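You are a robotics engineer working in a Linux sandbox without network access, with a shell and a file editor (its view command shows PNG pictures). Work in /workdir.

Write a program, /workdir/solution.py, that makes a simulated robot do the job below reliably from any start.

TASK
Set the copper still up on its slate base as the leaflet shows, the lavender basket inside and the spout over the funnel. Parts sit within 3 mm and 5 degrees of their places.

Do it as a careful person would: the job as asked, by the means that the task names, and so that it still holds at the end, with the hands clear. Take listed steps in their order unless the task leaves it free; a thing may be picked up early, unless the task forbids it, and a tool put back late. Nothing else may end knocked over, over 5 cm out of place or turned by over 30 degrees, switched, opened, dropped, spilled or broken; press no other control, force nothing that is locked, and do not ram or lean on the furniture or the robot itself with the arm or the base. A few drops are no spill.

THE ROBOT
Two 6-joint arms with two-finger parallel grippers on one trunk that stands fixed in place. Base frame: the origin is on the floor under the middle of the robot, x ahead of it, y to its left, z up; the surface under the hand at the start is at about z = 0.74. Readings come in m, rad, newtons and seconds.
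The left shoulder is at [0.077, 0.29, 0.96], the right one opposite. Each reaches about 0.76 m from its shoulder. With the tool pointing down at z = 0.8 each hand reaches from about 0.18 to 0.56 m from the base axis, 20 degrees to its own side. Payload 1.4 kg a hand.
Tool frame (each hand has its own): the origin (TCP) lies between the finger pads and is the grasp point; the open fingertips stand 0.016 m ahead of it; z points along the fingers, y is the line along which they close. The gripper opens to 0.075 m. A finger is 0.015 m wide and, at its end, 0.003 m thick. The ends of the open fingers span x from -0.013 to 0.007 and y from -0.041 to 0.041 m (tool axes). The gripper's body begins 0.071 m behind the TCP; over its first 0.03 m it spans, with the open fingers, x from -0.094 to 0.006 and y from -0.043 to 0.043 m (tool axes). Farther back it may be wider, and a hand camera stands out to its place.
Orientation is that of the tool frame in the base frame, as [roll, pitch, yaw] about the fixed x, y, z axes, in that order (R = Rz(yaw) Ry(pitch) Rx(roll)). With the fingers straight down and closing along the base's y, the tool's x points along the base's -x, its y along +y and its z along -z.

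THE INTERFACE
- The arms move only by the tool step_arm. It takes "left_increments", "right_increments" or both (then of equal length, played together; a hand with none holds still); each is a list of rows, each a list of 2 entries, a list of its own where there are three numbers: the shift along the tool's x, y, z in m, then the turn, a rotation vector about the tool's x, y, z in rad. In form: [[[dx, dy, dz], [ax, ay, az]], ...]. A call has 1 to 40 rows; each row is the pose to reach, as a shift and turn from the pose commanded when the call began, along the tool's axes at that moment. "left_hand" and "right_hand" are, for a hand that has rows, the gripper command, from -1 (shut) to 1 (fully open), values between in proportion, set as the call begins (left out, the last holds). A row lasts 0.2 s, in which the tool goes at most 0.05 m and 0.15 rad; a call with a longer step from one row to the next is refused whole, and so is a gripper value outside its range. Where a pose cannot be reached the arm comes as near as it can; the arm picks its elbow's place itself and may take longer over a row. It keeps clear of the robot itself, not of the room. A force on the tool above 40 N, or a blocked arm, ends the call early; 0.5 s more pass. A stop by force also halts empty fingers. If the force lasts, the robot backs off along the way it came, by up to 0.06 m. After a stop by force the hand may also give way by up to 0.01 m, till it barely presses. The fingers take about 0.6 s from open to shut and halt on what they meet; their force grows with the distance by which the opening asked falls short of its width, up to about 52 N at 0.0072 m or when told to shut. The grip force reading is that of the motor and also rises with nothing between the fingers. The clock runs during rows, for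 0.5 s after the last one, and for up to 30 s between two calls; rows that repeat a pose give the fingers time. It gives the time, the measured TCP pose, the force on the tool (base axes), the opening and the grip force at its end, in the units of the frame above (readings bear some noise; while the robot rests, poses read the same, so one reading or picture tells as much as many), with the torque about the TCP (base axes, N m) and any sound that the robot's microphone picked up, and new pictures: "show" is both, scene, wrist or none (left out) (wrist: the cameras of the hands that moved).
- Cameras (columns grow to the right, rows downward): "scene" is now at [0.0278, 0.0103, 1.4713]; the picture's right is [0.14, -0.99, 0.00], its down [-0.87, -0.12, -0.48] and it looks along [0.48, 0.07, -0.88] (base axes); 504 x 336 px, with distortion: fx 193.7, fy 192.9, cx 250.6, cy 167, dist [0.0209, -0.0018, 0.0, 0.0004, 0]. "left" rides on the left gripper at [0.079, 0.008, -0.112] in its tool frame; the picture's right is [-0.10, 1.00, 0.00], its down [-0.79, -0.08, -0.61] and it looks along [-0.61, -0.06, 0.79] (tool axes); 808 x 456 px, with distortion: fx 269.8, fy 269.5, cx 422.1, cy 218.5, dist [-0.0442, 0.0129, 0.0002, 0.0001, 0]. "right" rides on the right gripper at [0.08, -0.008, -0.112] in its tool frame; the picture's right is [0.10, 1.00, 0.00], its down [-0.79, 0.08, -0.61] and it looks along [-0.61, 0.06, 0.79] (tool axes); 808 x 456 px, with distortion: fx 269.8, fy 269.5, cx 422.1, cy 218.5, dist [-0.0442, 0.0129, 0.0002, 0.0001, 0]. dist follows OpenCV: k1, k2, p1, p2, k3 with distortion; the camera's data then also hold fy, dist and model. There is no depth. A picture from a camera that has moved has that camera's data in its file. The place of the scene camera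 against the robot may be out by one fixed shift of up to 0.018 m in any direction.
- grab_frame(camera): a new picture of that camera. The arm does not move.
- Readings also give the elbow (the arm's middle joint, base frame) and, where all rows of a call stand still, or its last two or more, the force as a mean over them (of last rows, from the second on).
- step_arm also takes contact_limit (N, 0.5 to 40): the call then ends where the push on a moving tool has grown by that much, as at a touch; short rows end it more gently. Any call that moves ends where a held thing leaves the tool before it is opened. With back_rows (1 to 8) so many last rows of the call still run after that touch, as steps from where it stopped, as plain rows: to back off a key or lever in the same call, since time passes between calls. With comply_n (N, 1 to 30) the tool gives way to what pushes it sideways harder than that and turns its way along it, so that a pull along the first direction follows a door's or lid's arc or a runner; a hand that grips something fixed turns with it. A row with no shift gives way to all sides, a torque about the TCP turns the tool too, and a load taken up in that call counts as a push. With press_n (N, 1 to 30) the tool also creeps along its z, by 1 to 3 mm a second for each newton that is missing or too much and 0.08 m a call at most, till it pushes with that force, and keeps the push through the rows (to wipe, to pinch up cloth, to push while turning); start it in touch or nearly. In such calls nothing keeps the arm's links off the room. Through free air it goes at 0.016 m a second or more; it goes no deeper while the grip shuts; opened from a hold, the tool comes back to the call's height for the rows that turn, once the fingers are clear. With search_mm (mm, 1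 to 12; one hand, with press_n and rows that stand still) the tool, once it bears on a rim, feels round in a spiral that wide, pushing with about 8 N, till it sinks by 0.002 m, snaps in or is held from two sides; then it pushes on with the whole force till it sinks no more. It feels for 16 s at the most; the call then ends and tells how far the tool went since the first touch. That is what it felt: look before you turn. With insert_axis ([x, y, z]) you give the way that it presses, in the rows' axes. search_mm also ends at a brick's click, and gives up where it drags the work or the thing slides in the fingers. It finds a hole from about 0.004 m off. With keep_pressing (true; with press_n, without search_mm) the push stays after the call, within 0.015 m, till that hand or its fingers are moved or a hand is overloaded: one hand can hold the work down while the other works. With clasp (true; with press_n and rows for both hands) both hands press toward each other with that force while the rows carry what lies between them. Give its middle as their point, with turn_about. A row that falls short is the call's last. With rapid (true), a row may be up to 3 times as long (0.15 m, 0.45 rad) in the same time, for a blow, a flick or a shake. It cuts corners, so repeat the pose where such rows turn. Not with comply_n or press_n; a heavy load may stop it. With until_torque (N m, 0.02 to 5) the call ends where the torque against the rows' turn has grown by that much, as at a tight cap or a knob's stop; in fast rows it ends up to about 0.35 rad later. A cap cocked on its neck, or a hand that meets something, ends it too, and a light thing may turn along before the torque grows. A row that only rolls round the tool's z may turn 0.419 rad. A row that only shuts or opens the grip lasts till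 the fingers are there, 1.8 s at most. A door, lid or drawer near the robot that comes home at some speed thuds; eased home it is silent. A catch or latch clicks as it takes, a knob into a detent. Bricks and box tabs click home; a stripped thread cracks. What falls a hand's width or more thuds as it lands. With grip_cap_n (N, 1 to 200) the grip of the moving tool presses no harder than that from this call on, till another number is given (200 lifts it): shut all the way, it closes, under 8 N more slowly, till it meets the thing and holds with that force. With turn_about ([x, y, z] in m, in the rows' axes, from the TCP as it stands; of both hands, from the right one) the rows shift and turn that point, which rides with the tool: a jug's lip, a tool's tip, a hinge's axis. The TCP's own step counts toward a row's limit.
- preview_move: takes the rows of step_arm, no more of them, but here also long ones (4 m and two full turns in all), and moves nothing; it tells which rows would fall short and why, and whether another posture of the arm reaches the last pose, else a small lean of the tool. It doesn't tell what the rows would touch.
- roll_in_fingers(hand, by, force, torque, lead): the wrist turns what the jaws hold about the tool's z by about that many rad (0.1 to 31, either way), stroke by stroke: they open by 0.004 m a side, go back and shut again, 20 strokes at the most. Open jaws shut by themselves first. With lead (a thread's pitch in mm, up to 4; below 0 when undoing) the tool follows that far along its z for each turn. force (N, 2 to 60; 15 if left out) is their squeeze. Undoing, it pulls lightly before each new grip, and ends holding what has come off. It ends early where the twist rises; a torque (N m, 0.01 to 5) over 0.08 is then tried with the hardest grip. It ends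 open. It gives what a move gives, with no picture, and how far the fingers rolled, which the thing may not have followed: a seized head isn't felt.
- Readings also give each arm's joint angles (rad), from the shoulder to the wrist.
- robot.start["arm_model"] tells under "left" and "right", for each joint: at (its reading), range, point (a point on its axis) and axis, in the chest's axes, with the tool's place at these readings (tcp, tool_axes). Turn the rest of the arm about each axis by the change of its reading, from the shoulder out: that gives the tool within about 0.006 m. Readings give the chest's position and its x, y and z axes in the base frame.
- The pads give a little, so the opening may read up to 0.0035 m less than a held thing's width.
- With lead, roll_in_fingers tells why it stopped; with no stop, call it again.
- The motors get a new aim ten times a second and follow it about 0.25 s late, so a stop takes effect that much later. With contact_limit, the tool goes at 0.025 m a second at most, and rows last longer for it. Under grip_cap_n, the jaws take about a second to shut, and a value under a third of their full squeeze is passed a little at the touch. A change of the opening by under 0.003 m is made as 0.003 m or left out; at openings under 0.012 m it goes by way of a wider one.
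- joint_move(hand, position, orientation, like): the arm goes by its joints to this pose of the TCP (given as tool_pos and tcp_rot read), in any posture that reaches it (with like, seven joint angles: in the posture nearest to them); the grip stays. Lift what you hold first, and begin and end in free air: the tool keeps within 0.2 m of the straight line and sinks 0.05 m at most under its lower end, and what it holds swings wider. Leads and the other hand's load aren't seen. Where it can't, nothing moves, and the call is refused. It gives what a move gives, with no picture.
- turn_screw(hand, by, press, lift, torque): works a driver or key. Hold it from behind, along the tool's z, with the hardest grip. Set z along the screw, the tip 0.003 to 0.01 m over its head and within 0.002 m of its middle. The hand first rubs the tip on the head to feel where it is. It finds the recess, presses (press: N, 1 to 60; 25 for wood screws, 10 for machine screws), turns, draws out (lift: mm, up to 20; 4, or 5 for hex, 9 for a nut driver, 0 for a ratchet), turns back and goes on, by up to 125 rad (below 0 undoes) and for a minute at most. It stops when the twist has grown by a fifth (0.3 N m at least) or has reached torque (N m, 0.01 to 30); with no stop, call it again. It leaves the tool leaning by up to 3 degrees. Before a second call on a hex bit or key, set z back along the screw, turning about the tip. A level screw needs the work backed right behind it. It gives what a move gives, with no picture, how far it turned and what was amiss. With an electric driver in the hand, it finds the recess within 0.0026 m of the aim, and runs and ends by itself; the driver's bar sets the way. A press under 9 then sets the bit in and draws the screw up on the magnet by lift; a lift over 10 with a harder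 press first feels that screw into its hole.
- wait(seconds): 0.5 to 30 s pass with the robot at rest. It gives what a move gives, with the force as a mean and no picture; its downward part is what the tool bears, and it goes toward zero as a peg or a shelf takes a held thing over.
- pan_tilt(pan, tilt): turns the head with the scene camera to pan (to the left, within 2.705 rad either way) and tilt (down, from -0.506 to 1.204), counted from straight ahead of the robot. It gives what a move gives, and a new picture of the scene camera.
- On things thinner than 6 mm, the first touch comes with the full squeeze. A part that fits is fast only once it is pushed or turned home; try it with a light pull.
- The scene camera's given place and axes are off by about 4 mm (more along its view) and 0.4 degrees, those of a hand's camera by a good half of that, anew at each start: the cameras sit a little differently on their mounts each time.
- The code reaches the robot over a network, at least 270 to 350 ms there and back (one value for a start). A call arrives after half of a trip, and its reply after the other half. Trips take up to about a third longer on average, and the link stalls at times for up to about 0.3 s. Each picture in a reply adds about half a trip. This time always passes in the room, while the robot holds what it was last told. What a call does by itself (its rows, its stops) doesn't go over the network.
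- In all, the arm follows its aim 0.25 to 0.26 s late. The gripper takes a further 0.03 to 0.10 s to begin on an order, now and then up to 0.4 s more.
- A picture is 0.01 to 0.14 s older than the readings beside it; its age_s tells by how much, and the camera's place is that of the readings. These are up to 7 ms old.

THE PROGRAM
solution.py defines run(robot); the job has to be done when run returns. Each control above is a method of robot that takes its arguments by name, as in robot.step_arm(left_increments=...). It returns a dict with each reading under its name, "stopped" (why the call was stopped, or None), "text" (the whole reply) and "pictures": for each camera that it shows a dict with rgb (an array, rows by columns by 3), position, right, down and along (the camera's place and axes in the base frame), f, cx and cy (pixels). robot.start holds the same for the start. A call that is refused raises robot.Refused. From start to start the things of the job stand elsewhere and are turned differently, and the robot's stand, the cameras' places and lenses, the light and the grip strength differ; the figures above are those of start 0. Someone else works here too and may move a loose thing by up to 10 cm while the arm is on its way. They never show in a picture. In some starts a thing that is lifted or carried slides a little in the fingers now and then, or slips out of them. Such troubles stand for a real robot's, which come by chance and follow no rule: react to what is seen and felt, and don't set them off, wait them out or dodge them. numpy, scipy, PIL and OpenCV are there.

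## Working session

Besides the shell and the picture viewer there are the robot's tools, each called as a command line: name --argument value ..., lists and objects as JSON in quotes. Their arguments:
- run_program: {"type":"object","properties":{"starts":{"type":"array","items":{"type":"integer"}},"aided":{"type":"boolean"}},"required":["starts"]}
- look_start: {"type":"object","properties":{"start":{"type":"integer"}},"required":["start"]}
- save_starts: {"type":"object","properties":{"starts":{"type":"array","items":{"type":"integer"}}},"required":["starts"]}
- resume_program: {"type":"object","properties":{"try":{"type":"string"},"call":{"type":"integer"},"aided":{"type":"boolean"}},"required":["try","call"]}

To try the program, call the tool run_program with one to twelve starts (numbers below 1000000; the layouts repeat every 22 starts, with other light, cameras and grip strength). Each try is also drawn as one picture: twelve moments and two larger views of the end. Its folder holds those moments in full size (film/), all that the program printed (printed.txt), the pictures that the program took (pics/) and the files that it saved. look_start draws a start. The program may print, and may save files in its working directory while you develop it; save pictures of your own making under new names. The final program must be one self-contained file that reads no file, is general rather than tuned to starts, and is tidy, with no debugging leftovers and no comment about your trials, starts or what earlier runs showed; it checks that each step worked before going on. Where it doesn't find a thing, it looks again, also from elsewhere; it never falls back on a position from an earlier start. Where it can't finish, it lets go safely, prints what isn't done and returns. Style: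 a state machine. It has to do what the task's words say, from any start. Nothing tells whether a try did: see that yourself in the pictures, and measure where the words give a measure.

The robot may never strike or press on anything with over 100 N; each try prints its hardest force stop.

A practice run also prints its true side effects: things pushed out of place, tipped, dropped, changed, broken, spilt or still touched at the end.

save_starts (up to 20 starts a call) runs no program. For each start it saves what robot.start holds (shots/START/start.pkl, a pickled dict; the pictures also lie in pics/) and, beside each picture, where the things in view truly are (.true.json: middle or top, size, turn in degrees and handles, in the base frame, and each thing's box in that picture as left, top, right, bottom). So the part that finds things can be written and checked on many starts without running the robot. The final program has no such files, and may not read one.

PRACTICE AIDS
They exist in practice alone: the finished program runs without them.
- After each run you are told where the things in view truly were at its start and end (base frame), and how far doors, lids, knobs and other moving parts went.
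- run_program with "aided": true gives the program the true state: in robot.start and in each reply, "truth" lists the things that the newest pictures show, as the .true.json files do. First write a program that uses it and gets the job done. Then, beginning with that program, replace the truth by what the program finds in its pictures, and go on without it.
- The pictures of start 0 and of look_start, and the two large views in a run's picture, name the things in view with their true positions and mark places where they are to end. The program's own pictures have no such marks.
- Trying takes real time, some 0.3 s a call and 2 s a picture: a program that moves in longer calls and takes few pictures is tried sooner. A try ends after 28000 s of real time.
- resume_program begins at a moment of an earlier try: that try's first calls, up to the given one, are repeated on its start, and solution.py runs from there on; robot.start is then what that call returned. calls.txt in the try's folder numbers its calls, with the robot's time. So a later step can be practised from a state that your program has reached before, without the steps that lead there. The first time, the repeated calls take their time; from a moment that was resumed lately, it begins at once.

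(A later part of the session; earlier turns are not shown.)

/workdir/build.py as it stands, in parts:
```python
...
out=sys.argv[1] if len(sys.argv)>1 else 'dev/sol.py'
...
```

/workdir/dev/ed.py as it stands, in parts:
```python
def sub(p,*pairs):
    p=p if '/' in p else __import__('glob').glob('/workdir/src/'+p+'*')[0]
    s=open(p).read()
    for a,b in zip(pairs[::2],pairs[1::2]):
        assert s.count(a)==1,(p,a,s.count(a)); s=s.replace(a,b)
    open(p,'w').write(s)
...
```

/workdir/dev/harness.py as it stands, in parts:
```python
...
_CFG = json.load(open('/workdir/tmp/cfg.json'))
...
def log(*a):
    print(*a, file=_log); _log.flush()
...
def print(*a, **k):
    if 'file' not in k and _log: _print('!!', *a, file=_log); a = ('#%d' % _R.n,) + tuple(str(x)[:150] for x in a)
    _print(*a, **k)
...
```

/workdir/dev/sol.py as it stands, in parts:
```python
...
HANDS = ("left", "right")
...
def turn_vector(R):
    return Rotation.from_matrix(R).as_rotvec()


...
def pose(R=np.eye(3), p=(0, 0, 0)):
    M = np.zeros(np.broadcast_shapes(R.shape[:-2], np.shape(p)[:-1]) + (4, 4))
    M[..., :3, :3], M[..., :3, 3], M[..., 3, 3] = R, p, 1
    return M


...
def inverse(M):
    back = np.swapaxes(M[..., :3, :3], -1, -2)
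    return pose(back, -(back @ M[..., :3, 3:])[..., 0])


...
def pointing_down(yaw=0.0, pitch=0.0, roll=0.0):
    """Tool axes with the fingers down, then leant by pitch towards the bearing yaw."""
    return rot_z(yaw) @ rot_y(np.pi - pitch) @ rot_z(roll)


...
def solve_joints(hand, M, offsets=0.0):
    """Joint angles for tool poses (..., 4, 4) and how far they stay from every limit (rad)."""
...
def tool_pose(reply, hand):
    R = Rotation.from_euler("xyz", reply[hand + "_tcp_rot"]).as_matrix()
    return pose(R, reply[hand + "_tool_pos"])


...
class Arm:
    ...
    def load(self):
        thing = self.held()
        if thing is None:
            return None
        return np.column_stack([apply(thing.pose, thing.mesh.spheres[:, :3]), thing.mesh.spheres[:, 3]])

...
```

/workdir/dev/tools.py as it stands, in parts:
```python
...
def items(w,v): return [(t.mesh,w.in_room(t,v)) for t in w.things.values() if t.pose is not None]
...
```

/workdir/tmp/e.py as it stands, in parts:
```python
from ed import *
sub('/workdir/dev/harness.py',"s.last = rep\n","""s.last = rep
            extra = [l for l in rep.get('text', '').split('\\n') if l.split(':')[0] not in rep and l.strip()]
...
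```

```bash
cd /workdir && cat src/20_mesh.py src/30_shapes.py; cat dev/harness.py; cat mk lg py build.py; ls dev runs
```

```text
# ---------------------------------------------------------------- meshes

def lathe(*profile, sides=48, at=np.eye(4)):
    """A turned solid. Rows are r, z in mm, anticlockwise, and the stuff from there on."""
    rz = np.array([row[:2] for row in profile], float) * MM
    a = np.arange(sides) * 2 * np.pi / sides
    grid = np.stack([rz[:, :1] * np.cos(a), rz[:, :1] * np.sin(a), rz[:, 1:] + 0 * a], -1)
    stuffs = []
    for row in profile[:-1]:
        stuffs.append(row[2] if len(row) > 2 else stuffs[-1])
    return apply(at, grid), stuffs


def loft(rings, stuff, at=np.eye(4)):
    """A solid through rings of points (mm), closed at both ends."""
    rings = np.array(rings, float) * MM
    ends = [np.broadcast_to(ring.mean(0), (1,) + ring.shape) for ring in (rings[0], rings[-1])]
    return apply(at, np.concatenate([ends[0], rings, ends[1]])), [stuff] * (len(rings) + 1)


def box(low, high, stuff, at=np.eye(4)):
    corners = ((low[0], low[1]), (high[0], low[1]), (high[0], high[1]), (low[0], high[1]))
    return loft([[(x, y, z) for x, y in corners] for z in (low[2], high[2])], stuff, at)


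def bent_tube(start, corner, end, bend, radius, stuff, sides=20):
    """A tube in the x-z plane with one rounded corner; all in mm."""
    start, corner, end = (np.array([x, 0, z], float) for x, z in (start, corner, end))
    a, b = corner + bend * unit(start - corner), corner + bend * unit(end - corner)
    t = np.linspace(0, 1, 5)[:, None]
    path = np.vstack([start, (1 - t) ** 2 * a + 2 * t * (1 - t) * corner + t * t * b, end])
    step = unit(np.diff(path, axis=0))
    across = np.cross(Y, unit(np.vstack([step[:1], step[:-1] + step[1:], step[-1:]])))
    angle = np.arange(sides)[:, None] * 2 * np.pi / sides
    return loft(path[:, None] + radius * (across[:, None] * np.cos(angle) + Y * np.sin(angle)), stuff)


class Field:
    """Tells the distance from any points to the nearest of a fixed set."""

    def __init__(self, points, cell, border):
        self.points, self.cell, self.low = np.float32(points), cell, np.float32(points.min(0) - border)
        index = np.full(np.ceil((points.max(0) + border - self.low) / cell).astype(int) + 1, -1, np.int32)
        index[tuple(np.round((points - self.low) / cell).astype(int).T)] = np.arange(len(points))
        self.nearest = index[tuple(ndimage.distance_transform_edt(index < 0, return_distances=False, return_indices=True))]

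    def __call__(self, points):
        at = np.clip(((points - self.low) / self.cell + 0.5).astype(int), 0, np.array(self.nearest.shape) - 1)
        return np.linalg.norm(points - self.points[self.nearest[at[..., 0], at[..., 1], at[..., 2]]], axis=-1)


class Mesh:
    """Quads and their edges: gives the outline seen from a point, and what a ray meets."""

    def __init__(self, *pieces):
        quads, edges, faces, stuffs, turned = [], [], [], [], []
        for grid, bands in pieces:
            rows, sides = grid.shape[:2]
            beside = np.roll(grid, -1, 1)
            ids = len(stuffs) + np.arange((rows - 1) * sides).reshape(rows - 1, sides)
            quads.append(np.stack([grid[:-1], beside[:-1], beside[1:], grid[1:]], 2))
            stuffs += [stuff for stuff in bands for _ in range(sides)]
            turned += [sides > 8 and np.ptp(np.linalg.norm(grid[..., :2], axis=2), axis=1).max() < 1e-6] * ids.size
            edges += [np.stack([grid[1:-1], beside[1:-1]], 2), np.stack([grid[:-1], grid[1:]], 2)]
            faces += [np.stack([ids[:-1], ids[1:]], -1), np.stack([np.roll(ids, 1, 1), ids], -1)]
            if np.allclose(grid[0], grid[-1]):
                edges.append(np.stack([grid[0], beside[0]], 1))
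                faces.append(np.stack([ids[-1], ids[0]], -1))
        self.quads = np.concatenate([a.reshape(-1, 4, 3) for a in quads])
        self.edges = np.concatenate([a.reshape(-1, 2, 3) for a in edges])
        self.faces = np.concatenate([a.reshape(-1, 2) for a in faces])
        self.stuff, self.round = np.array(stuffs), np.array(turned)
        cross = np.cross(self.quads[:, 2] - self.quads[:, 0], self.quads[:, 3] - self.quads[:, 1])
        self.area, self.normal = np.linalg.norm(cross, axis=1) / 2, unit(cross * 1e6)
        self.middle = self.quads.mean(1)
        a, b = self.faces.T
        self.crease = ((self.normal[a] * self.normal[b]).sum(1) < 0.6) | (self.stuff[a] != self.stuff[b])
        self.crease &= (self.stuff[a] != "inside") | (self.stuff[b] != "inside")
        self.corners = np.unique(self.quads.reshape(-1, 3).round(5), axis=0)
        self.centre = (self.corners.min(0) + self.corners.max(0)) / 2
        self.radius = np.linalg.norm(self.corners - self.centre, axis=1).max()
        self.mass_centre = self.area @ self.middle / self.area.sum()

    def surface(self, spacing):
        """Points all over the faces, about so far apart."""
        sides = np.linalg.norm(self.quads - np.roll(self.quads, -1, 1), axis=2)
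        counts = np.ceil(np.maximum(sides[:, :2], sides[:, 2:]) / spacing).astype(int) + 1
        points = []
        for m, n in np.unique(counts, axis=0):
            a, b, c, d = self.quads[(counts == (m, n)).all(1)].transpose(1, 0, 2)
            u, v = np.linspace(0, 1, m)[:, None, None, None], np.linspace(0, 1, n)[:, None, None]
            points.append(((a + u * (b - a)) * (1 - v) + (d + u * (c - d)) * v).reshape(-1, 3))
        points = np.concatenate(points)
        return points[np.unique(np.round(points / spacing), axis=0, return_index=True)[1]]

    def distance(self):
        return Field(self.surface(1.4 * MM), 2 * MM, 24 * MM)

    def spheres(self):
        """A rough cover of the faces: rows of x, y, z and radius."""
        points = self.surface(max(np.sqrt(self.area.sum() / 110), 7 * MM))
        return np.column_stack([points, np.full(len(points), 2 * MM)])

    def tops(self, M, xy):
        """Seen from above at the pose M: the height at each place (nan beside the mesh), and the stuff there."""
        eye, points = M[:3, 3] + 20 * Z, np.column_stack([xy, np.full(len(xy), M[2, 3])])
        share, face = self.cast(apply(inverse(M), eye), apply(inverse(M), points))
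        return np.where(np.isfinite(share), eye[2] - 20 * share, np.nan), self.stuff[face]

    def cast(self, eye, points):
        """For rays from eye through points: share of the way at which a face is met, and that face."""
        share, face = np.full(len(points), np.inf), np.zeros(len(points), int)
        way, to_centre = points - eye, self.centre - eye
        near = np.flatnonzero(to_centre @ to_centre - (unit(way) @ to_centre) ** 2 < self.radius ** 2)
        if not len(near):
            return share, face
        height = ((self.middle - eye) * self.normal).sum(1)
        front = np.flatnonzero(height < 0)
        quads = self.quads[front] - eye
        sides = np.cross(quads, np.roll(quads, -1, 1)).astype(np.float32)
        rays = way[near].astype(np.float32)
        within = rays @ sides[:, 0].T <= 0
        for k in (1, 2, 3):
            within &= rays @ sides[:, k].T <= 0
        i, j = np.nonzero(within)
        i, j = near[i], front[j]
        t = height[j] / np.minimum((way[i] * self.normal[j]).sum(1), -1e-12)
        order = np.argsort(-t)
        share[i[order]], face[i[order]] = t[order], j[order]
        return share, face

    def outline(self, eye, spacing):
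        """Visible points on rims and creases, a given angle apart: points, outward normals,
        whether each is a rim, and the face that it bounds."""
        a, b = (((eye - self.middle) * self.normal).sum(1) > 0)[self.faces.T]
        chosen = np.flatnonzero((a != b) | (a & self.crease))
        ends = self.edges[chosen]
        ray = ends.mean(1) - eye
        distance = np.linalg.norm(ray, axis=1)
        normal = np.cross(ends[:, 1] - ends[:, 0], ray) / distance[:, None] ** 2
        span = np.linalg.norm(normal, axis=1)
        run = np.cumsum(span)
        at = np.arange(spacing / 2, run[-1], spacing)
        k = np.searchsorted(run, at)
        points = ends[k, 1] + ((run[k] - at) / span[k])[:, None] * (ends[k, 0] - ends[k, 1])
        edge, normal = chosen[k], unit(normal[k])
        face = np.where(a[edge], self.faces[edge, 0], self.faces[edge, 1])
        normal *= np.where(((points - self.middle[face]) * normal).sum(1) < 0, -1, 1)[:, None]
        seen = self.cast(eye, points + 0.2 * MM * normal)[0] > 1 - 1.2 * MM / distance[k]
        return points[seen], normal[seen], (a != b)[edge[seen]], face[seen]


# ---------------------------------------------------------------- shapes (mm)

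FINGER_SECTIONS = (
    (-60, (6.1, 1.1), (8.8, 21.7), (-88.3, 25.7), -79.8), (-50, (5.6, 1.4), (9, 20.1), (-72.8, 23.7), -61.1),
    (-40, (5.4, 1.6), (8.7, 16.5), (-56.3, 18.8), -44.5), (-30, (5.4, 1.3), (8.7, 12.3), (-43.7, 14.9), -36.5),
    (-20, (5.6, 0.8), (8.5, 8.3), (-34.7, 10.5), -30.2), (-10, (5.8, 0.3), (8, 5.6), (-26.1, 6.9), -24.2),
    (0, (6.1, 0.1), (7.9, 4.1), (-17.3, 5.1), -17.7), (8, (6.1, -0.1), (7.7, 2.8), (-9.6, 3.7), -10.9),
    (14.8, (5.8, -0.1), (6.8, 2.1), (-3.4, 2.5), -4.5))
FINGERS = {side: Mesh(loft([[(x, side * y, z) for x, y in (a, b, c, (d, 0))][::side]
                            for z, a, b, c, d in FINGER_SECTIONS], "iron")) for side in (1, -1)}
PALM = Mesh(box((-94, -44, -100), (10, 44, -60), "iron"))


def fingers_at(gap):
    return [(mesh, shift(y=side * gap / 2)) for side, mesh in FINGERS.items()]


def stand(radius, height):
    inner = radius - 4.1
    legs = [box((inner + 0.8, -8, 12), (radius - 0.7, 8, height - 12.5), "iron", pose(rot_z(k * 90 * DEG)))
            for k in range(4)]
    return Mesh(lathe((inner, 0, "iron"), (radius, 0), (radius, 12.5), (inner, 12.5), (inner, 0)),
                lathe((inner, height - 13, "iron"), (radius, height - 13), (radius, height), (inner + 1.1, height),
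                      (inner, height - 1.5), (inner, height - 13)), *legs)


def ring(x, inner, outer):
    return lathe((inner, 18, "brass"), (outer, 18), (outer - 1.3, 26), (inner + 1.1, 26), (inner, 18), at=shift(x * MM))


def slab(length, width):
    corners = np.array([(-1, -1), (1, -1), (1, 1), (-1, 1)])
    return loft([[(*xy, z) for xy in corners * (length / 2 - bevel, width / 2 - bevel)]
                 for bevel, z in ((2, 0), (0, 2), (0, 16.6), (1.4, 18))], "slate")


def drilled(x):
    return lathe((0, 19, "hole"), (7, 19), (7, 20.1), (0, 20.1), sides=16, at=shift(x * MM))


WIDE_RING, MIDDLE_RING, SMALL_RING = -92.8, 47.5, 119.8
PEG = ((0, -13, "brass"), (3, -13), (5, -9), (5, 0), (10.3, 0), (10.3, 5))
HOLES = (2.5, 62.5, 132.5)
MESHES = {
    "base": Mesh(slab(315.4, 130.1),
                 ring(WIDE_RING, 26.9, 44.4), ring(MIDDLE_RING, 25.6, 34.4), ring(SMALL_RING, 23.8, 28.6)),
    "burner": Mesh(lathe((0, 0, "brass"), (24, 0), (24.9, 1.3), (24.9, 21.5), (20.5, 27.4), (7, 30.1), (7, 38),
                         (3.1, 38, "white"), (3.1, 44), (0, 44))),
    "wide stand": stand(50.2, 60),
    "boiler": Mesh(lathe((0, 0, "copper"), (44, 0), (44, 8), (50.9, 8), (53.7, 15.6), (55, 29.4), (52.3, 43),
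                         (44.5, 54.5), (34.6, 60), (34.6, 62), (28.8, 62), (28.8, 77), (25.6, 77, "inside"),
                         (25.6, 20), (0, 20))),
    "basket": Mesh(lathe((0, 0, "steel"), (22.5, 0), (23.7, 2), (23.7, 33.7), (28, 33.7), (28, 35.8),
                         (23.4, 35.8, "lavender"), (3.9, 40, "brass"), (3.9, 44.7), (6.9, 44.7), (6.9, 56.5),
                         (5, 59), (0, 59))),
    "dome": Mesh(lathe((0, 40, "inside"), (31, 30), (31, 0, "copper"), (34, 0), (34, 16.7), (39.5, 23), (41.9, 32.6),
                       (39.2, 42.6), (27.9, 53), (11.5, 63.3), (11.5, 83), (8.6, 83, "inside"), (6.7, 77), (6.7, 60),
                       (0, 60))),
    "flask": Mesh(lathe((0, 0, "glass"), (22, 0), (22, 8.6, "navy"), (22, 25.4, "glass"), (22, 30.7), (11.5, 43.2),
                        (11.5, 55), (7.9, 55, "inside"), (7.9, 35), (0, 35))),
    "funnel": Mesh(lathe((3.7, 0, "white"), (5, 0), (6, 13), (20.1, 25.2), (20.1, 30.8, "navy"), (20.3, 34),
                         (18.3, 34, "white"), (18.3, 25.2), (3.7, 14.9, "inside"), (3.7, 0))),
    "tall stand": stand(40.2, 90),
    "pot": Mesh(lathe((0, 0, "copper"), (34, 0), (34, 8), (41, 8), (41, 65.8), (37.8, 65.8, "inside"),
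                      (37.8, 15), (0, 15)),
                lathe((0, 50, "brass"), (11.5, 50), (11.5, 90), (8.6, 90, "inside"), (6.7, 84), (6.7, 70), (0, 70)),
                bent_tube((40, 23.5), (72.3, 18.5), (72.3, 6), 5, 3, "brass", 12)),
    "pipe": Mesh(lathe(*PEG, (9.4, 5), (9.4, 40), (6.3, 40, "inside"), (4.7, 36), (4.7, 20), (0, 20), sides=32),
                 bent_tube((7, 25), (140, 5.9), (140, -23), 13, 6, "copper"),
                 lathe(*PEG, (0, 5), sides=32, at=shift(140 * MM, 0, -25 * MM))),
    "thermometer": Mesh(lathe((0, 0, "steel"), (1.5, 0), (3.4, 4), (3.4, 14, "cork"), (9.2, 14), (9.2, 26),
                              (5.9, 26, "white"), (5.9, 59), (3.8, 62), (0, 62), sides=24)),
    "block": Mesh(box((-162.5, -24, 0), (162.5, 24, 20), "oak"), box((-157.5, -20, 20), (-117.5, 20, 45), "oak"),
                  *map(drilled, HOLES)),
}
MASS = {"burner": 0.07, "wide stand": 0.19, "boiler": 0.33, "basket": 0.07, "dome": 0.12, "flask": 0.045, "funnel": 0.02,
        "tall stand": 0.19, "pot": 0.26, "pipe": 0.1, "thermometer": 0.02}


# ======== dev hooks (not in the final program)
import os, pickle, time, json, sys, traceback
np.set_printoptions(precision=1, suppress=True, linewidth=200)
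_NAMES = {'slate still base':'base','spirit burner':'burner','wide iron stand':'wide stand','copper boiler':'boiler','lavender basket':'basket','onion dome':'dome','small glass flask':'flask','enamel funnel':'funnel','tall iron stand':'tall stand','cooling pot':'pot','swan neck pipe':'pipe','thermometer':'thermometer','drilled oak block':'block'}
_CFG = json.load(open('/workdir/tmp/cfg.json'))
class _Done(Exception): pass
class _Robot:
    def __init__(s, r): s.r, s.start, s.Refused, s.n, s.truth, s.last = r, r.start, r.Refused, 0, {}, r.start
    def __getattr__(s, k):
        def call(**kw):
            s.n += 1; rep = getattr(s.r, k)(**kw); s.last = rep
            extra = [l for l in rep.get('text', '').split('\n') if l.split(':')[0] not in rep and l.strip()]
            if extra: log('   TEXT', ' / '.join(extra)[:600])
            if s.n > _CFG.get('until', 9999): raise _Done
            for t in rep.get('truth', []):
                if t['name'] in _NAMES: s.truth[_NAMES[t['name']]] = dict(t, call=s.n)
            return rep
        return call
_S = ['']; _log = None; _R = None; _calls = []; _obs = [0]
def log(*a):
    print(*a, file=_log); _log.flush()
_send = Arm.send
def _send2(self, poses, picture=False, gap=None):
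    q0, c0 = self.q.copy(), solve_joints(self.hand, self.command)[0]
    try: _send(self, poses, picture, gap)
    finally:
        r = _R.last; h = self.hand; t = self.held()
        _calls.append(dict(n=_R.n, h=h, q0=q0, c0=c0, cmd=solve_joints(h, poses)[0], q=self.q.copy(), held=t and t.name, com=apply(t.pose, t.mesh.mass_centre) if t else (0, 0, 0), free=getattr(self, 'free', None), state=_S[0], gap=self.gap, force=r[h + '_force'], by=[f.name for f in traceback.extract_stack()[-5:-1]]))
        log('   #%d %s rows %d lag(mrad) %s F %s gap %.1f' % (_R.n, h[0], len(poses), ((solve_joints(h, self.command)[0] - self.q) * 1e3).round().astype(int), np.round(r[h + '_force']).astype(int), self.gap * 1e3))
Arm.send = _send2
_follow = Arm.follow
def _follow2(self, *a, **k):
    self.free = k.get('free', True)
    try: _follow(self, *a, **k)
    finally: self.free = None
Arm.follow = _follow2
_line = Arm.line
def _line2(self, goal, *a, **k):
    _line(self, goal, *a, **k); t = self.held()
    log('      miss', self.miss(goal, FINGERTIP if t is None else t.pose[:3, 3]) * 1e3, '%.1fdeg' % (np.linalg.norm(turn_vector(goal[:3, :3] @ self.tool[:3, :3].T)) / DEG))
Arm.line = _line2
_travel = Arm.travel
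def _travel2(self, goal, *a, **k):
    _travel(self, goal, *a, **k); log('      miss [travel] %.1f' % (self.error(goal) * 1e3))
    if self.error(goal) > 3.5e-3: log('!! RESYNC #%d %.1f' % (_R.n, self.error(goal) * 1e3))
Arm.travel = _travel2
_observe = Job.observe
def _observe2(self, arm, retake=True):
    before, tools, pic, gap = self.world.snapshot(), dict(self.world.tools), arm.picture, arm.gap
    c0 = {n: self.things[n].centre() for n in self.world.known()}; t0 = time.time()
    n0 = _R.n; v = _observe(self, arm, retake)
    if _R.n != n0: return v
    ok, jpg = cv2.imencode('.png', pic['rgb'])
    pickle.dump(dict(hand=arm.hand, q=arm.q, gap=gap, pic=dict(pic, rgb=jpg), before=before, after=self.world.snapshot(), play=v.play, tools=tools, truth={k: t for k, t in _R.truth.items() if t['call'] == _R.n}, name=self.name), open('obs%04d.pkl' % _R.n, 'wb'))
    s = []
    for n in self.world.known():
        sh, c = self.world.support([v], n); d = np.linalg.norm(self.things[n].centre() - c0[n]) * 1e3
        if c >= 15 and (n == self.name or sh < .6 or d > 1): s.append('%s %.2f/%d d%.1f' % (n[:5], sh, c, d))
    log('   OBS #%d' % _R.n, '|'.join(s), 'play', v.play / DEG * 10, 'missing', list(self.missing), '%.1fs' % (time.time() - t0))
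    return v
Job.observe = _observe2
def _state(job):
    d = {k: v for k, v in job.__dict__.items() if k not in ('world', 'things', 'room', 'planner', 'arms', 'move', 'last_view')}
    return dict(job=d, move=job.move and tuple(job.move), world=job.world.snapshot(), play={h: a.calibration.play for h, a in job.arms.items()}, cmd={h: a.command for h, a in job.arms.items()}, edges=(job.room.near_edge, job.room.right_edge), n=_R.n)
_set_clutter = Room.set_clutter
def _sc(self, H):
    np.save('clutter.npy', H); _set_clutter(self, H)
Room.set_clutter = _sc
_enter = Job.enter
def _enter2(self, state):
    nm = _S[0] = state.__name__
    if nm not in ('survey', 'take_stock'): pickle.dump(dict(_state(self), state=nm), open('state%04d_%s.pkl' % (_R.n, nm), 'wb'))
    if nm == 'plan' and self.name == _CFG.get('stop'): return None
    m = self.move
    log('%s %s #%d t=%.0f real %.0f' % (nm.upper(), self.name, _R.n, _R.last['time_s'], time.time() - _T0), '' if nm != 'approach' else '%s %s cost %.1f lean %.0f/%.0f' % (m.hand, m.onto, m.cost, angle_between((self.part.pose @ m.grasp['tool'])[:3, 2], -Z) / DEG, angle_between((m.goal @ m.grasp['tool'])[:3, 2], -Z) / DEG))
    if nm == 'check' and self.part.pose is not None and m.onto == 'seat':
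        off = inverse(self.place(self.name)) @ self.part.pose; c = self.part.mesh.centre * (self.name == 'pipe', 0, 1)
        log('   SITS', (apply(off, c) - c) * 1e3, 'tilt %.1f yaw %.1f' % (angle_between(off[:3, 2], Z) / DEG, heading(off[:3, 0]) / DEG))
    return _enter(self, state)
Job.enter = _enter2
_print = print
def print(*a, **k):
    if 'file' not in k and _log: _print('!!', *a, file=_log); a = ('#%d' % _R.n,) + tuple(str(x)[:150] for x in a)
    _print(*a, **k)
def run(robot):
    global _log, _R, _T0
    _log = open('log.txt', 'w'); _R = _Robot(robot); _T0 = time.time(); job = Job(_R); state = job.survey
    if _CFG.get('resume'):
        s = pickle.load(open(_CFG['resume'], 'rb')); job.__dict__.update(s['job']); job.move = s['move'] and Move(*s['move']); job.world.restore(s['world'])
        job.room.near_edge, job.room.right_edge = s['edges']; job.room.set_clutter(np.load(os.path.dirname(_CFG['resume']) + '/clutter.npy')); _R.n = s['n']
        for h, a in job.arms.items(): a.command = s['cmd'][h]; a.calibration.play = s['play'][h]; a.refresh()
        state = getattr(job, s['state']); job.last_view = type('V', (), dict(eye=np.zeros(3)))
    try:
        while state is not None: state = job.enter(state)
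        if 'truth' in _R.start:
            _R.pan_tilt(pan=0.0, tilt=1.0); T = _R.truth; b = T['base']; Mb = inverse(pose(rot_z(b['yaw'] * DEG), (*b['centre'][:2], .74))); s = []; bad = []
            for k in SEATS:
                if k not in T: continue
                c = MESHES[k].centre.copy(); c[2] = {'flask': .028, 'boiler': .038, 'dome': .041, 'basket': .029}.get(k, c[2]); per = 90 if 'stand' in k else 360
                yaw = 0 if k in ROUND else (T[k]['yaw'] - b['yaw'] + per / 2) % per - per / 2
                e = (apply(Mb, np.array(T[k]['centre'])) - SEATS[k].pose[:3, 3] - rot_z(yaw * DEG) @ c) * 1e3
                s.append('%s(%.0f,%.0f,%.0f|%.0f,%d)' % (k[:4], *e, yaw, T[k]['tilt']))
                if np.linalg.norm(e) > 2.6 or abs(yaw) > 3 or T[k]['tilt'] > 3: bad.append(s[-1])
            log('TRUE', *s); _print('TRUE over 2.6mm/3deg:', *bad)
    except _Done: pass
    finally:
        pickle.dump(_calls, open('calls.pkl', 'wb')); pickle.dump(dict(_state(job), state='end'), open('end.pkl', 'wb')); log('END real %.0f' % (time.time() - _T0))
#!/bin/bash
# ./mk ['{"stop":..,"resume":..}']  -> solution.py with dev hooks
cd /workdir; python build.py; cat dev/sol.py dev/harness.py > solution.py; echo "${1:-{\}}" > tmp/cfg.json; python -m py_compile solution.py; cat tmp/cfg.json
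#!/bin/bash
# ./lg RUN [from to] : condensed log
f=/workdir/runs/$1/log.txt
if [ -z "$2" ]; then grep -v "rows\|miss \[" $f | grep -v "^PLAN\|^GRASP\|^LIFT\|^CARRY\|^LOWER\|^RELEASE\|^CHECK\|^RECOVER" | sed 's/ play.*missing//; s/ \[\] / /; s/ real [0-9]*//; s/ t=[0-9]*//; s/ [0-9.]*s$//' | awk '/^APPROACH/{printf "\n"} {gsub(/^ +/,""); gsub(/OBS /,""); gsub(/APPROACH /,""); printf "%s; ",$0}'; echo
else awk -v a=$2 -v b=$3 '{if(match($0,/#[0-9]+/)) n=substr($0,RSTART+1,RLENGTH-1)+0} n>=a&&n<=b' $f | sed 's/ play.*missing//; s/lag(mrad)//; s/ real [0-9]*//; s/  */ /g' | awk '/^ miss/{printf "%s",$0; next} {printf "\n%s",$0}' | cut -c1-190; echo; fi
#!/bin/bash
export PYTHONPATH=/workdir/dev:$PYTHONPATH
export OMP_NUM_THREADS=1 OPENBLAS_NUM_THREADS=1
cd /workdir; exec python "$@"
import glob,sys
out=sys.argv[1] if len(sys.argv)>1 else 'dev/sol.py'
parts=[open(f).read().strip('\n') for f in sorted(glob.glob('/workdir/src/*.py'))]
open(out,'w').write('\n\n\n'.join(parts)+'\n')
dev:
__pycache__
armfit.py
base.py
crops.py
data3.py
ed.py
fingerfit.py
harness.py
lagfit.py
mesh.py
replay.py
sfm.py
shapefit.py
shapes0.py
shapes1.py
show3.py
sol.py
survey_opt.py
surveytest.py
tools.py

runs:
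002_start1
004_start3
005_start3
006_start3
007_start13
007_start4
008_start0
008_start11
008_start15
008_start17
008_start19
008_start2
008_start21
008_start31
008_start6
008_start8
009_start9
010_start9
011_start9
012_start0
012_start1
012_start2
012_start3
013_start1
013_start11
013_start13
013_start17
013_start2
013_start21
013_start3
013_start6
014_start1
```

```bash
cd /workdir && cat dev/ed.py; ls runs/013_start1/state01[01]*; ./lg 013_start1 108 116; ls runs/014_start1 | head -30; cat runs/014_start1/log.txt | head; cat runs/014_start1/calls.txt | tail -5; cat tmp/cfg.json
```

```text
def sub(p,*pairs):
    p=p if '/' in p else __import__('glob').glob('/workdir/src/'+p+'*')[0]
    s=open(p).read()
    for a,b in zip(pairs[::2],pairs[1::2]):
        assert s.count(a)==1,(p,a,s.count(a)); s=s.replace(a,b)
    open(p,'w').write(s)
def between(p,a,b,new):
    """replaces from the start of a up to (not including) b"""
    p=p if '/' in p else __import__('glob').glob('/workdir/src/'+p+'*')[0]
    s=open(p).read(); assert s.count(a)==1,(a,s.count(a)); i=s.index(a); j=s.index(b,i+1) if b else len(s)
    open(p,'w').write(s[:i]+new+s[j:])
runs/013_start1/state0104_release.pkl
runs/013_start1/state0107_approach.pkl
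runs/013_start1/state0107_check.pkl
runs/013_start1/state0107_plan.pkl
runs/013_start1/state0109_grasp.pkl
runs/013_start1/state0111_lift.pkl
runs/013_start1/state0112_carry.pkl
runs/013_start1/state0113_lower.pkl

 #108 r rows 15 [ 4 -1 6 -5 -3 3] F [1 1 0] gap 57.8 miss [travel] 1.8
 OBS #108 funne 0.93/75 d0.1 [] 0.3s
 #109 r rows 7 [ 0 6 3 -7 -2 5] F [-1 1 1] gap 57.8 miss [-1. -0.6 -0. ] 0.3deg
 OBS #109 funne 0.99/101 d0.1 [] 0.4s
GRASP funnel #109 t=314 
 #110 r rows 5 [ 2 6 -1 2 0 2] F [0 0 1] gap 57.8 miss [-0.5 -0. -0.8] 0.2deg
 #111 r rows 1 [ 4 1 -1 1 2 2] F [0 0 0] gap 40.5
LIFT funnel #111 t=318 
 #112 r rows 4 [ 3 -3 -2 0 1 3] F [ 1 0 -1] gap 40.5 miss [0.5 0.3 0.9] 0.1deg
CARRY funnel #112 t=320 
 #113 r rows 24 [ 297 704 -1328 619 10 -884] F [ 0 -1 -1] gap 40.5 miss [travel] 289.3
!! RESYNC #113 289.3
 OBS #113 dome 0.67/15 d1.3|funne 0.93/85 d0.3 [] 0.4s
LOWER funnel #113 t=322 
 #114 r rows 33 [ -18 141 -215 127 17 -17] F [3 3 0] gap 40.5 miss [-17.4 -7.9 10.8] 3.6deg
 #115 r rows 4 [ -22 152 -217 129 24 -17] F [-1 -1 -1] gap 40.5 miss [-15.4 -9.8 8.4] 3.0deg
 #116 r rows 4 [ -22 153 -218 128 18 -14] F [-1 -2 -1] gap 40.5 miss [-13.5 -11.1 8.9] 2.9deg

calls.pkl
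calls.txt
clutter.npy
end.pkl
film
film.png
log.txt
pics
printed.txt
solution.py
state0112_carry.pkl
CARRY funnel #112 t=320 real 0 
   #113 r rows 24 lag(mrad) [ 4 -3 -2 -1  2  4] F [-2 -4  1] gap 40.5
END real 7
109 313.5 s step_arm
110 316.0 s step_arm
111 317.8 s step_arm
112 319.6 s step_arm
113 323.6 s step_arm
{"resume":"/workdir/runs/013_start1/state0112_carry.pkl","until":112}
```

```bash
cd /workdir && ./py - <<'E'
import pickle
s=pickle.load(open('shots/0/start.pkl','rb'))
print(s.keys()); print(s['text'][:3000]); print(s['arm_model']['left'])
E
```

```text
dict_keys(['stopped', 'text', 'time_s', 'left_tool_pos', 'left_tcp_rot', 'left_force', 'left_ft_torque', 'left_finger_gap', 'left_grip_force', 'left_joint angles', 'left_elbow', 'right_tool_pos', 'right_tcp_rot', 'right_force', 'right_ft_torque', 'right_finger_gap', 'right_grip_force', 'right_joint angles', 'right_elbow', 'chest position', 'chest axes', 'head pan, tilt', 'pictures', 'arm_model'])
time_s: 0.0
left_tool_pos: [0.3056, 0.1362, 1.0083]
left_tcp_rot: [3.135, -0.002, -3.138]
left_force: [-0.3, -0.2, 0.9]
left_ft_torque: [-0.01, 0.0, 0.03]
left_finger_gap: 0.0749
left_grip_force: 0.0
left_joint angles: [0.517, 0.244, 0.0, 1.438, 1.464, 1.576, 0.52]
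left_elbow: [0.133, 0.2579, 1.2161]
right_tool_pos: [0.3468, -0.1886, 0.9605]
right_tcp_rot: [3.138, -0.001, -3.141]
right_force: [-0.1, 0.2, -0.3]
right_ft_torque: [0.02, -0.01, -0.02]
right_finger_gap: 0.0749
right_grip_force: 0.0
right_joint angles: [0.323, 0.297, 0.0, 1.56, 1.285, 1.567, 0.323]
right_elbow: [0.152, -0.269, 1.2119]
chest position: [-0.0, -0.0003, 0.9599]
chest axes: [[1.0, 0.0, 0.0], [0.0, 1.0, 0.0], [0.0, 0.0, 1.0]]
head pan, tilt: [0.14, 1.068]
{'at': [0.51749, 0.24435, 0.0, 1.43763, 1.46468, 1.5769, 0.52063], 'range': [[-2.58309, 3.01942], [-1.53589, 2.05949], [0.0, 0.0], [0.03491, 3.05433], [-1.53589, 1.53589], [0.03491, 3.10669], [-2.05949, 2.05949]], 'point': [[0.06, 0.3, -0.0409], [0.0774, 0.2901, 0.0], [0.0774, 0.2901, 0.0], [0.1329, 0.2585, 0.2562], [0.3503, 0.1347, 0.2886], [0.3843, 0.1154, 0.2144], [0.3499, 0.1352, 0.1793]], 'axis': [[0.0, 0.0, -1.0], [0.4947, 0.8691, 0.0], [0.0, 0.0, 0.0], [0.4947, 0.8691, 0.0], [0.4947, 0.8691, 0.0], [0.8691, -0.4947, -0.0051], [0.0015, -0.0078, 1.0]], 'slides': [False, False, False, False, False, False, False], 'tcp': [0.3057, 0.1361, 0.0484], 'tool_axes': [[-1.0, -0.0032, 0.0015], [-0.0032, 1.0, 0.0078], [-0.0015, 0.0078, -1.0]]}
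```

```bash
cd /workdir && ./py - <<'E'
from ed import *
sub('/workdir/dev/harness.py', """            extra = [l for l in rep.get('text', '').split('\\n') if l.split(':')[0] not in rep and l.strip()]
""", """            extra = [l for l in rep.get('text', '').split('\\n') if l.split(':')[0] not in s.start and l.strip()]
            if _CFG.get('full'): log('FULL', {k: v for k, v in rep.items() if k not in ('pictures', 'truth')}, kw)
""")
E
./mk '{"resume":"/workdir/runs/013_start1/state0112_carry.pkl","until":112,"full":1}'
```

```text
{"resume":"/workdir/runs/013_start1/state0112_carry.pkl","until":112,"full":1}
```

resume_program --try "013_start1" --call 112

```text
start 1: the program ran to its end; ended at 324 s after 1 calls; force stops 0; side effects: st funnel is still touched; picture: runs/015_start1/film.png
truly, at the start (base frame, m): slate still base middle [0.349, -0.001, 0.753], turned 117.0 degrees; spirit burner middle [0.304, 0.238, 0.762], turned -112.0 degrees; wide iron stand middle [0.367, 0.354, 0.77], turned 86.0 degrees; copper boiler middle [0.585, 0.331, 0.778], turned 120.0 degrees; lavender basket middle [0.444, 0.218, 0.769], turned -2.0 degrees; onion dome middle [0.542, 0.178, 0.781], turned -86.0 degrees; small glass flask middle [0.362, -0.314, 0.768], turned 178.0 degrees; enamel funnel middle [0.238, -0.253, 0.757], turned 169.0 degrees; tall iron stand middle [0.266, -0.352, 0.785], turned -89.0 degrees; cooling pot middle [0.486, -0.338, 0.785], turned 3.0 degrees; swan neck pipe middle [0.485, -0.222, 0.786], turned 180.0 degrees; thermometer middle [0.458, -0.261, 0.749], turned 79.0 degrees; drilled oak block middle [0.418, -0.222, 0.762], turned -180.0 degrees
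truly, at the end (base frame, m): slate still base middle [0.349, -0.001, 0.753], turned 117.0 degrees; spirit burner middle [0.391, -0.084, 0.78], turned -147.0 degrees; wide iron stand middle [0.391, -0.084, 0.788], turned 27.0 degrees; copper boiler middle [0.391, -0.084, 0.848], turned 70.0 degrees; onion dome middle [0.391, -0.084, 0.913], turned -122.0 degrees; small glass flask middle [0.293, 0.105, 0.786], turned -142.0 degrees; enamel funnel middle [0.222, -0.172, 0.785], turned -172.0 degrees; tall iron stand middle [0.266, -0.352, 0.785], turned -89.0 degrees; cooling pot middle [0.486, -0.338, 0.785], turned 3.0 degrees; swan neck pipe middle [0.485, -0.222, 0.786], turned 180.0 degrees; thermometer middle [0.458, -0.261, 0.749], turned 79.0 degrees; drilled oak block middle [0.418, -0.222, 0.762], turned -180.0 degrees; address label middle [0.31, 0.51, 0.815], turned -90.0 degrees; label feeder middle [0.336, 0.51, 0.777], turned -90.0 degrees; brown carton right bottom flap middle [0.288, 0.7, 0.744], turned to -0.0 degrees (shut 90.0, open 0.0); brown carton back bottom flap middle [0.284, 0.735, 0.751], turned to 0.0 degrees (shut 90.0, open 0.0)
truly, parts that move: brown carton right bottom flap turns from 90 (shut) to 0 (open) degrees: -0 at the start, -0 to -0 on the way, -0 at the end; brown carton back bottom flap turns from 90 (shut) to 0 (open) degrees: 0 at the start, 0 to 0 on the way, 0 at the end; brown carton right wall turns from 90 (shut) to 0 (open) degrees: 2 at the start, 2 to 2 on the way, 2 at the end
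```

```bash
cd /workdir && cut -c1-5000 runs/015_start1/log.txt
```

```text
CARRY funnel #112 t=320 real 0 
FULL {'stopped': None, 'text': "time_s: 323.6\nleft_tool_pos: [0.2285, 0.4457, 1.0158]\nleft_tcp_rot: [3.142, 0.14, -2.484]\nleft_force: [-0.8, 0.1, -0.1]\nleft_ft_torque: [0.02, 0.01, 0.05]\nleft_finger_gap: 0.0413\nleft_grip_force: 0.0\nleft_joint angles: [-0.707, -0.14, 0.0, 1.798, 1.344, 1.564, -0.049]\nleft_elbow: [0.0469, 0.2889, 1.2209]\nright_tool_pos: [0.2196, -0.162, 0.8073]\nright_tcp_rot: [-3.075, 0.017, -1.485]\nright_force: [-1.7, -3.7, 1.3]\nright_ft_torque: [-0.01, 0.05, 0.03]\nright_finger_gap: 0.0405\nright_grip_force: 49.8\nright_joint angles: [0.887, 0.091, 0.0, 2.489, 0.504, 1.606, -0.771]\nright_elbow: [0.088, -0.2661, 1.2229]\nright hand out of reach, approached as far as the arm can: row 6 (row 6: the arm would meet the robot's body; short by 0.02 m and 0.087 rad)\nright joints allow a turn about the tool's z of: [3.142, 0.0]\nchest position: [-0.0, 0.0, 0.9601]\nchest axes: [[1.0, 0.0, 0.0], [0.0, 1.0, 0.0], [0.0, 0.0, 1.0]]\nhead pan, tilt: [-0.061, 1.098]", 'time_s': 323.6, 'left_tool_pos': [0.2285, 0.4457, 1.0158], 'left_tcp_rot': [3.142, 0.14, -2.484], 'left_force': [-0.8, 0.1, -0.1], 'left_ft_torque': [0.02, 0.01, 0.05], 'left_finger_gap': 0.0413, 'left_grip_force': 0.0, 'left_joint angles': [-0.707, -0.14, 0.0, 1.798, 1.344, 1.564, -0.049], 'left_elbow': [0.0469, 0.2889, 1.2209], 'right_tool_pos': [0.2196, -0.162, 0.8073], 'right_tcp_rot': [-3.075, 0.017, -1.485], 'right_force': [-1.7, -3.7, 1.3], 'right_ft_torque': [-0.01, 0.05, 0.03], 'right_finger_gap': 0.0405, 'right_grip_force': 49.8, 'right_joint angles': [0.887, 0.091, 0.0, 2.489, 0.504, 1.606, -0.771], 'right_elbow': [0.088, -0.2661, 1.2229], 'right hand out of reach, approached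 as far as the arm can': "row 6 (row 6: the arm would meet the robot's body; short by 0.02 m and 0.087 rad)", "right joints allow a turn about the tool's z of": [3.142, 0.0], 'chest position': [-0.0, 0.0, 0.9601], 'chest axes': [[1.0, 0.0, 0.0], [0.0, 1.0, 0.0], [0.0, 0.0, 1.0]], 'head pan, tilt': [-0.061, 1.098]} {'right_increments': [[[-0.011491193197276733, 0.0046169443795164855, -0.006810505843001025], [-0.0009698498194671636, -0.006216238494561298, -0.044012163390989616]], [[-0.022607501119591478, 0.016248814561073077, -0.00649019939261819], [-0.004669723944064374, -0.010873982820230018, -0.09032167437992965]], [[-0.03526685107077737, 0.029843739960326965, -0.0022960465036656608], [-0.00814559539799773, -0.015895143569413385, -0.14467759207045602]], [[-0.05532796603383823, 0.03543503650348406, -0.0010507421807530726], [-0.007909383524116088, -0.023485534999435, -0.2223305539360267]], [[-0.07811480529350211, 0.03853451495506277, -0.0013414739316006674], [-0.008857789464416533, -0.027553059992729334, -0.3168433052111836]], [[-0.1009857073392134, 0.041348443196499995, -0.0017263685955639652], [-0.008997825664695062, -0.031162709701288597, -0.40922942273831364]], [[-0.123853941858726, 0.044203869108944416, -0.0020564527904632923], [-0.00810564482612225, -0.03510535843277689, -0.5009005170212978]], [[-0.14675397130282503, 0.04678577769957776, -0.0024764246122152], [-0.006597775287143123, -0.03880413483226706, -0.5928210048607726]], [[-0.1696444672028939, 0.04946392042566411, -0.0028897768813862523], [-0.004750958444121248, -0.04210531294894308, -0.6849968007627031]], [[-0.19255024705033497, 0.051993094084375635, -0.0033762822654263003], [-0.0025934561360443195, -0.04497397271681483, -0.7775114271344983]], [[-0.21388733415144429, 0.054376431691347926, -0.0038379059448758746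], [-0.0003406285612145419, -0.04733077120426894, -0.863922610104593]], [[-0.23363118757153853, 0.056326819967685016, -0.00738612719189069], [0.001942688985090781, -0.049255902867645106, -0.9439812786920262]], [[-0.25045245132667693, 0.05741553767147822, -0.01631949127029164], [0.004034699223685888, -0.050691660546460224, -1.0121555083063238]], [[-0.26924565021809244, 0.05919248145330702, -0.019273459598839193], [0.00649445061587928, -0.052113941764329166, -1.0885362878184521]], [[-0.2886538770521633, 0.0611068380673363, -0.02148306069598338], [0.009171959147146741, -0.05339010856679545, -1.1675154649409356]], [[-0.305932627509485, 0.06214988672356542, -0.031285932904414615], [0.011669781683779001, -0.05434965537048371, -1.2376707321332554]], [[-0.322508415631445, 0.06268871174323981, -0.046226156254752127], [0.014164945133802186, -0.055118590797587214, -1.3051672621777717]], [[-0.3378525685586217, 0.05782612804755971, -0.06047595809605166], [0.016614669596266025, -0.05460194120876289, -1.365268411116398]], [[-0.34699976648401476, 0.05052046052472842, -0.06639374709398094], [0.018101883542351028, -0.05330755815326616, -1.3993063702329798]], [[-0.3544716577648425, 0.04262679105882805, -0.07022241896791115], [0.019323668879076765, -0.05182945520232461, -1.4275629854881475]], [[-0.36329169206945244, 0.03824447498361511, -0.06811247240644858], [0.020702975614566445, -0.05099543437346676, -1.4622782316540361]], [[-0.3728984325289926, 0.03616627256428406, -0.06209850865714972], [0.02
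   TEXT right hand out of reach, approached as far as the arm can: row 6 (row 6: the arm would meet the robot's body; short by 0.02 m and 0.087 rad)
   #113 r rows 24 lag(mrad) [ 4 -3 -2 -1  2  4] F [-2 -4  1] gap 40.5
END real 7
```

```bash
cd /workdir && cat > dev/probe_tail.py <<'E'


import pickle, time
def run(robot):
    rng = np.random.default_rng(1); out = []
    for hand in HANDS:
        start = tool_pose(robot.start, hand); n = 0
        while n < 25:
            yaw, pitch, roll = rng.uniform((-2.2, -0.3, -2.0), (2.2, 1.5, 2.0))
            p = rng.uniform((0.12, -0.35, 0.75), (0.32, 0.35, 1.0))
            M = pose(pointing_down(yaw, pitch, roll), p)
            if solve_joints(hand, M)[1] < 0.05: continue
            n += 1
            D = inverse(start) @ M
            t = time.time()
            r = robot.preview_move(**{hand + '_increments': [[D[:3, 3].tolist(), turn_vector(D[:3, :3]).tolist()]]})
            out.append((hand, M, {k: v for k, v in r.items() if k != 'pictures'}, time.time() - t))
    pickle.dump(out, open('probe.pkl', 'wb'))
E
python build.py; cat dev/sol.py dev/probe_tail.py > solution.py
```

```text
(no output)
```

run_program --starts '[1]' --aided true

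```text
start 1: the program ran to its end; ended at 20 s after 50 calls; force stops 0; side effects: none; picture: runs/016_start1/film.png
truly, at the start (base frame, m): slate still base middle [0.349, -0.001, 0.753], turned 117.0 degrees; spirit burner middle [0.304, 0.238, 0.762], turned -112.0 degrees; wide iron stand middle [0.367, 0.354, 0.77], turned 86.0 degrees; copper boiler middle [0.585, 0.331, 0.778], turned 120.0 degrees; lavender basket middle [0.444, 0.218, 0.769], turned -2.0 degrees; onion dome middle [0.542, 0.178, 0.781], turned -86.0 degrees; small glass flask middle [0.362, -0.314, 0.768], turned 178.0 degrees; enamel funnel middle [0.238, -0.253, 0.757], turned 169.0 degrees; tall iron stand middle [0.266, -0.352, 0.785], turned -89.0 degrees; cooling pot middle [0.486, -0.338, 0.785], turned 3.0 degrees; swan neck pipe middle [0.485, -0.222, 0.786], turned 180.0 degrees; thermometer middle [0.458, -0.261, 0.749], turned 79.0 degrees; drilled oak block middle [0.418, -0.222, 0.762], turned -180.0 degrees
truly, at the end (base frame, m): slate still base middle [0.349, -0.001, 0.753], turned 117.0 degrees; spirit burner middle [0.304, 0.238, 0.762], turned -112.0 degrees; wide iron stand middle [0.367, 0.354, 0.77], turned 86.0 degrees; copper boiler middle [0.585, 0.331, 0.778], turned 120.0 degrees; lavender basket middle [0.444, 0.218, 0.769], turned -2.0 degrees; onion dome middle [0.542, 0.178, 0.781], turned -86.0 degrees; small glass flask middle [0.362, -0.314, 0.768], turned 178.0 degrees; enamel funnel middle [0.238, -0.253, 0.757], turned 169.0 degrees; tall iron stand middle [0.266, -0.352, 0.785], turned -89.0 degrees; cooling pot middle [0.486, -0.338, 0.785], turned 3.0 degrees; swan neck pipe middle [0.485, -0.222, 0.786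], turned 180.0 degrees; thermometer middle [0.458, -0.261, 0.749], turned 79.0 degrees; drilled oak block middle [0.418, -0.222, 0.762], turned -180.0 degrees
```

```bash
cd /workdir && ./py - <<'E'
import pickle, numpy as np
o=pickle.load(open('runs/016_start1/probe.pkl','rb'))
print(o[0][2])
for h,M,r,t in o[::2]: print(h[0],M[:3,3].round(2),'%.1f'%t,r['text'][:330].replace('\n',' / '))
E
```

```text
{'stopped': None, 'text': "left hand would fall short: row 1 (row 1: the arm would meet the robot's body; short by 0.038 m and 0.122 rad; no clear posture reaches the last pose from here; it does with the tool turned by [0.14, 0.384, -0.332] rad about the base axes)", 'left hand would fall short': "row 1 (row 1: the arm would meet the robot's body; short by 0.038 m and 0.122 rad; no clear posture reaches the last pose from here; it does with the tool turned by [0.14, 0.384, -0.332] rad about the base axes)", 'truth': [{'name': 'slate still base', 'centre': [0.349, -0.001, 0.753], 'size': [0.315, 0.13, 0.026], 'yaw': 117.0, 'tilt': 0, 'foot_top_z': [0.74, 0.766]}, {'name': 'spirit burner', 'centre': [0.304, 0.238, 0.762], 'size': [0.05, 0.05, 0.044], 'yaw': -112.0, 'tilt': 0, 'foot_top_z': [0.74, 0.784]}, {'name': 'wide iron stand', 'centre': [0.367, 0.354, 0.77], 'size': [0.102, 0.102, 0.06], 'yaw': 86.0, 'tilt': 0, 'foot_top_z': [0.74, 0.8]}, {'name': 'copper boiler', 'centre': [0.585, 0.331, 0.778], 'size': [0.112, 0.112, 0.077], 'yaw': 120.0, 'tilt': 0, 'foot_top_z': [0.74, 0.817]}, {'name': 'lavender basket', 'centre': [0.444, 0.218, 0.769], 'size': [0.056, 0.056, 0.059], 'yaw': -2.0, 'tilt': 0, 'foot_top_z': [0.74, 0.799]}, {'name': 'onion dome', 'centre': [0.542, 0.178, 0.781], 'size': [0.087, 0.087, 0.083], 'yaw': -86.0, 'tilt': 0, 'foot_top_z': [0.74, 0.823]}, {'name':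 'small glass flask', 'centre': [0.362, -0.314, 0.768], 'size': [0.044, 0.044, 0.056], 'yaw': 178.0, 'tilt': 0, 'foot_top_z': [0.74, 0.796]}, {'name': 'enamel funnel', 'centre': [0.238, -0.253, 0.757], 'size': [0.042, 0.042, 0.034], 'yaw': 169.0, 'tilt': 0, 'foot_top_z': [0.74, 0.774]}, {'name': 'tall iron stand', 'centre': [0.266, -0.352, 0.785], 'size': [0.081, 0.081, 0.09], 'yaw': -89.0, 'tilt': 0, 'foot_top_z': [0.74, 0.83]}, {'name': 'cooling pot', 'centre': [0.486, -0.338, 0.785], 'size': [0.117, 0.083, 0.09], 'yaw': 3.0, 'tilt': 0, 'foot_top_z': [0.74, 0.83]}, {'name': 'swan neck pipe', 'centre': [0.485, -0.222, 0.786], 'size': [0.161, 0.021, 0.078], 'yaw': 180.0, 'tilt': 0, 'foot_top_z': [0.747, 0.825]}, {'name': 'thermometer', 'centre': [0.458, -0.261, 0.749], 'size': [0.019, 0.019, 0.062], 'yaw': 79.0, 'tilt': 96, 'foot_top_z': [0.734, 0.763]}, {'name': 'drilled oak block', 'centre': [0.418, -0.222, 0.762], 'size': [0.325, 0.048, 0.045], 'yaw': -180.0, 'tilt': 0, 'foot_top_z': [0.74, 0.785]}]}
l [ 0.21 -0.26  0.85] 0.2 left hand would fall short: row 1 (row 1: the arm would meet the robot's body; short by 0.038 m and 0.122 rad; no clear posture reaches the last pose from here; it does with the tool turned by [0.14, 0.384, -0.332] rad about the base axes)
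l [0.28 0.08 0.98] 0.3 every row is in reach
l [0.22 0.01 0.94] 0.2 every row is in reach
l [0.26 0.23 0.82] 0.3 every row is in reach
l [ 0.15 -0.09  0.83] 0.3 left hand would fall short: row 1 (row 1: the arm would meet the robot's body; short by 0.055 m and 0.052 rad; no clear posture reaches the last pose from here)
l [ 0.18 -0.13  0.89] 0.3 every row is in reach
l [ 0.29 -0.08  0.99] 0.3 every row is in reach
l [0.24 0.21 0.91] 0.3 every row is in reach
l [0.27 0.02 0.9 ] 0.3 every row is in reach
l [ 0.24 -0.17  0.82] 0.3 left hand would fall short: row 1 (row 1: the arm would meet the other arm; short by 0.03 m and 0.035 rad; no clear posture reaches the last pose from here; it does with the tool turned by [-0.262, 0.017, 0.0] rad about the base axes)
l [ 0.3  -0.13  0.76] 0.3 every row is in reach
l [ 0.22 -0.05  0.89] 0.3 every row is in reach
l [ 0.17 -0.15  0.96] 0.3 every row is in reach
r [0.31 0.22 0.99] 0.6 right hand would fall short: row 1 (row 1: the arm would meet the other arm; short by 0.281 m and 1.117 rad; no clear posture reaches the last pose from here; it does with the tool turned by [0.349, -0.367, -0.105] rad about the base axes)
r [ 0.32 -0.07  0.82] 0.3 right hand would fall short: row 1 (row 1: the arm would meet the other arm; short by 0.068 m and 0.244 rad; no clear posture reaches the last pose from here; it does with the tool turned by [0.157, 0.105, 0.175] rad about the base axes)
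r [ 0.26 -0.13  0.88] 0.3 every row is in reach
r [0.3  0.25 0.81] 0.4 right hand would fall short: row 1 (row 1: the arm would meet the other arm; short by 0.365 m and 0.977 rad; no clear posture reaches the last pose from here; it does with the tool turned by [0.14, -0.209, -0.07] rad about the base axes)
r [0.17 0.09 0.95] 0.3 every row is in reach
r [ 0.27 -0.1   0.77] 0.3 every row is in reach
r [0.26 0.15 0.89] 0.4 right hand would fall short: row 1 (row 1: the arm would meet the other arm; short by 0.094 m and 0.367 rad; no clear posture reaches the last pose from here; it does with the tool turned by [0.175, 0.105, 0.157] rad about the base axes)
r [ 0.13 -0.29  0.96] 0.3 every row is in reach
r [0.19 0.03 0.84] 0.3 every row is in reach
r [ 0.2 -0.   0.8] 0.3 right hand would fall short: row 1 (row 1: the arm would meet the other arm; short by 0.045 m and 0.035 rad; no clear posture reaches the last pose from here; it does with the tool turned by [0.052, 0.244, 0.052] rad about the base axes)
r [0.18 0.08 0.96] 0.4 right hand would fall short: row 1 (row 1: the arm would meet the other arm; short by 0.232 m and 1.571 rad; no clear posture reaches the last pose from here; it does with the tool turned by [0.192, -0.192, 0.0] rad about the base axes)
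r [ 0.19 -0.17  0.78] 0.3 right hand would fall short: row 1 (row 1: the arm would meet the robot's body; short by 0.055 m and 0.262 rad; no clear posture reaches the last pose from here)
```

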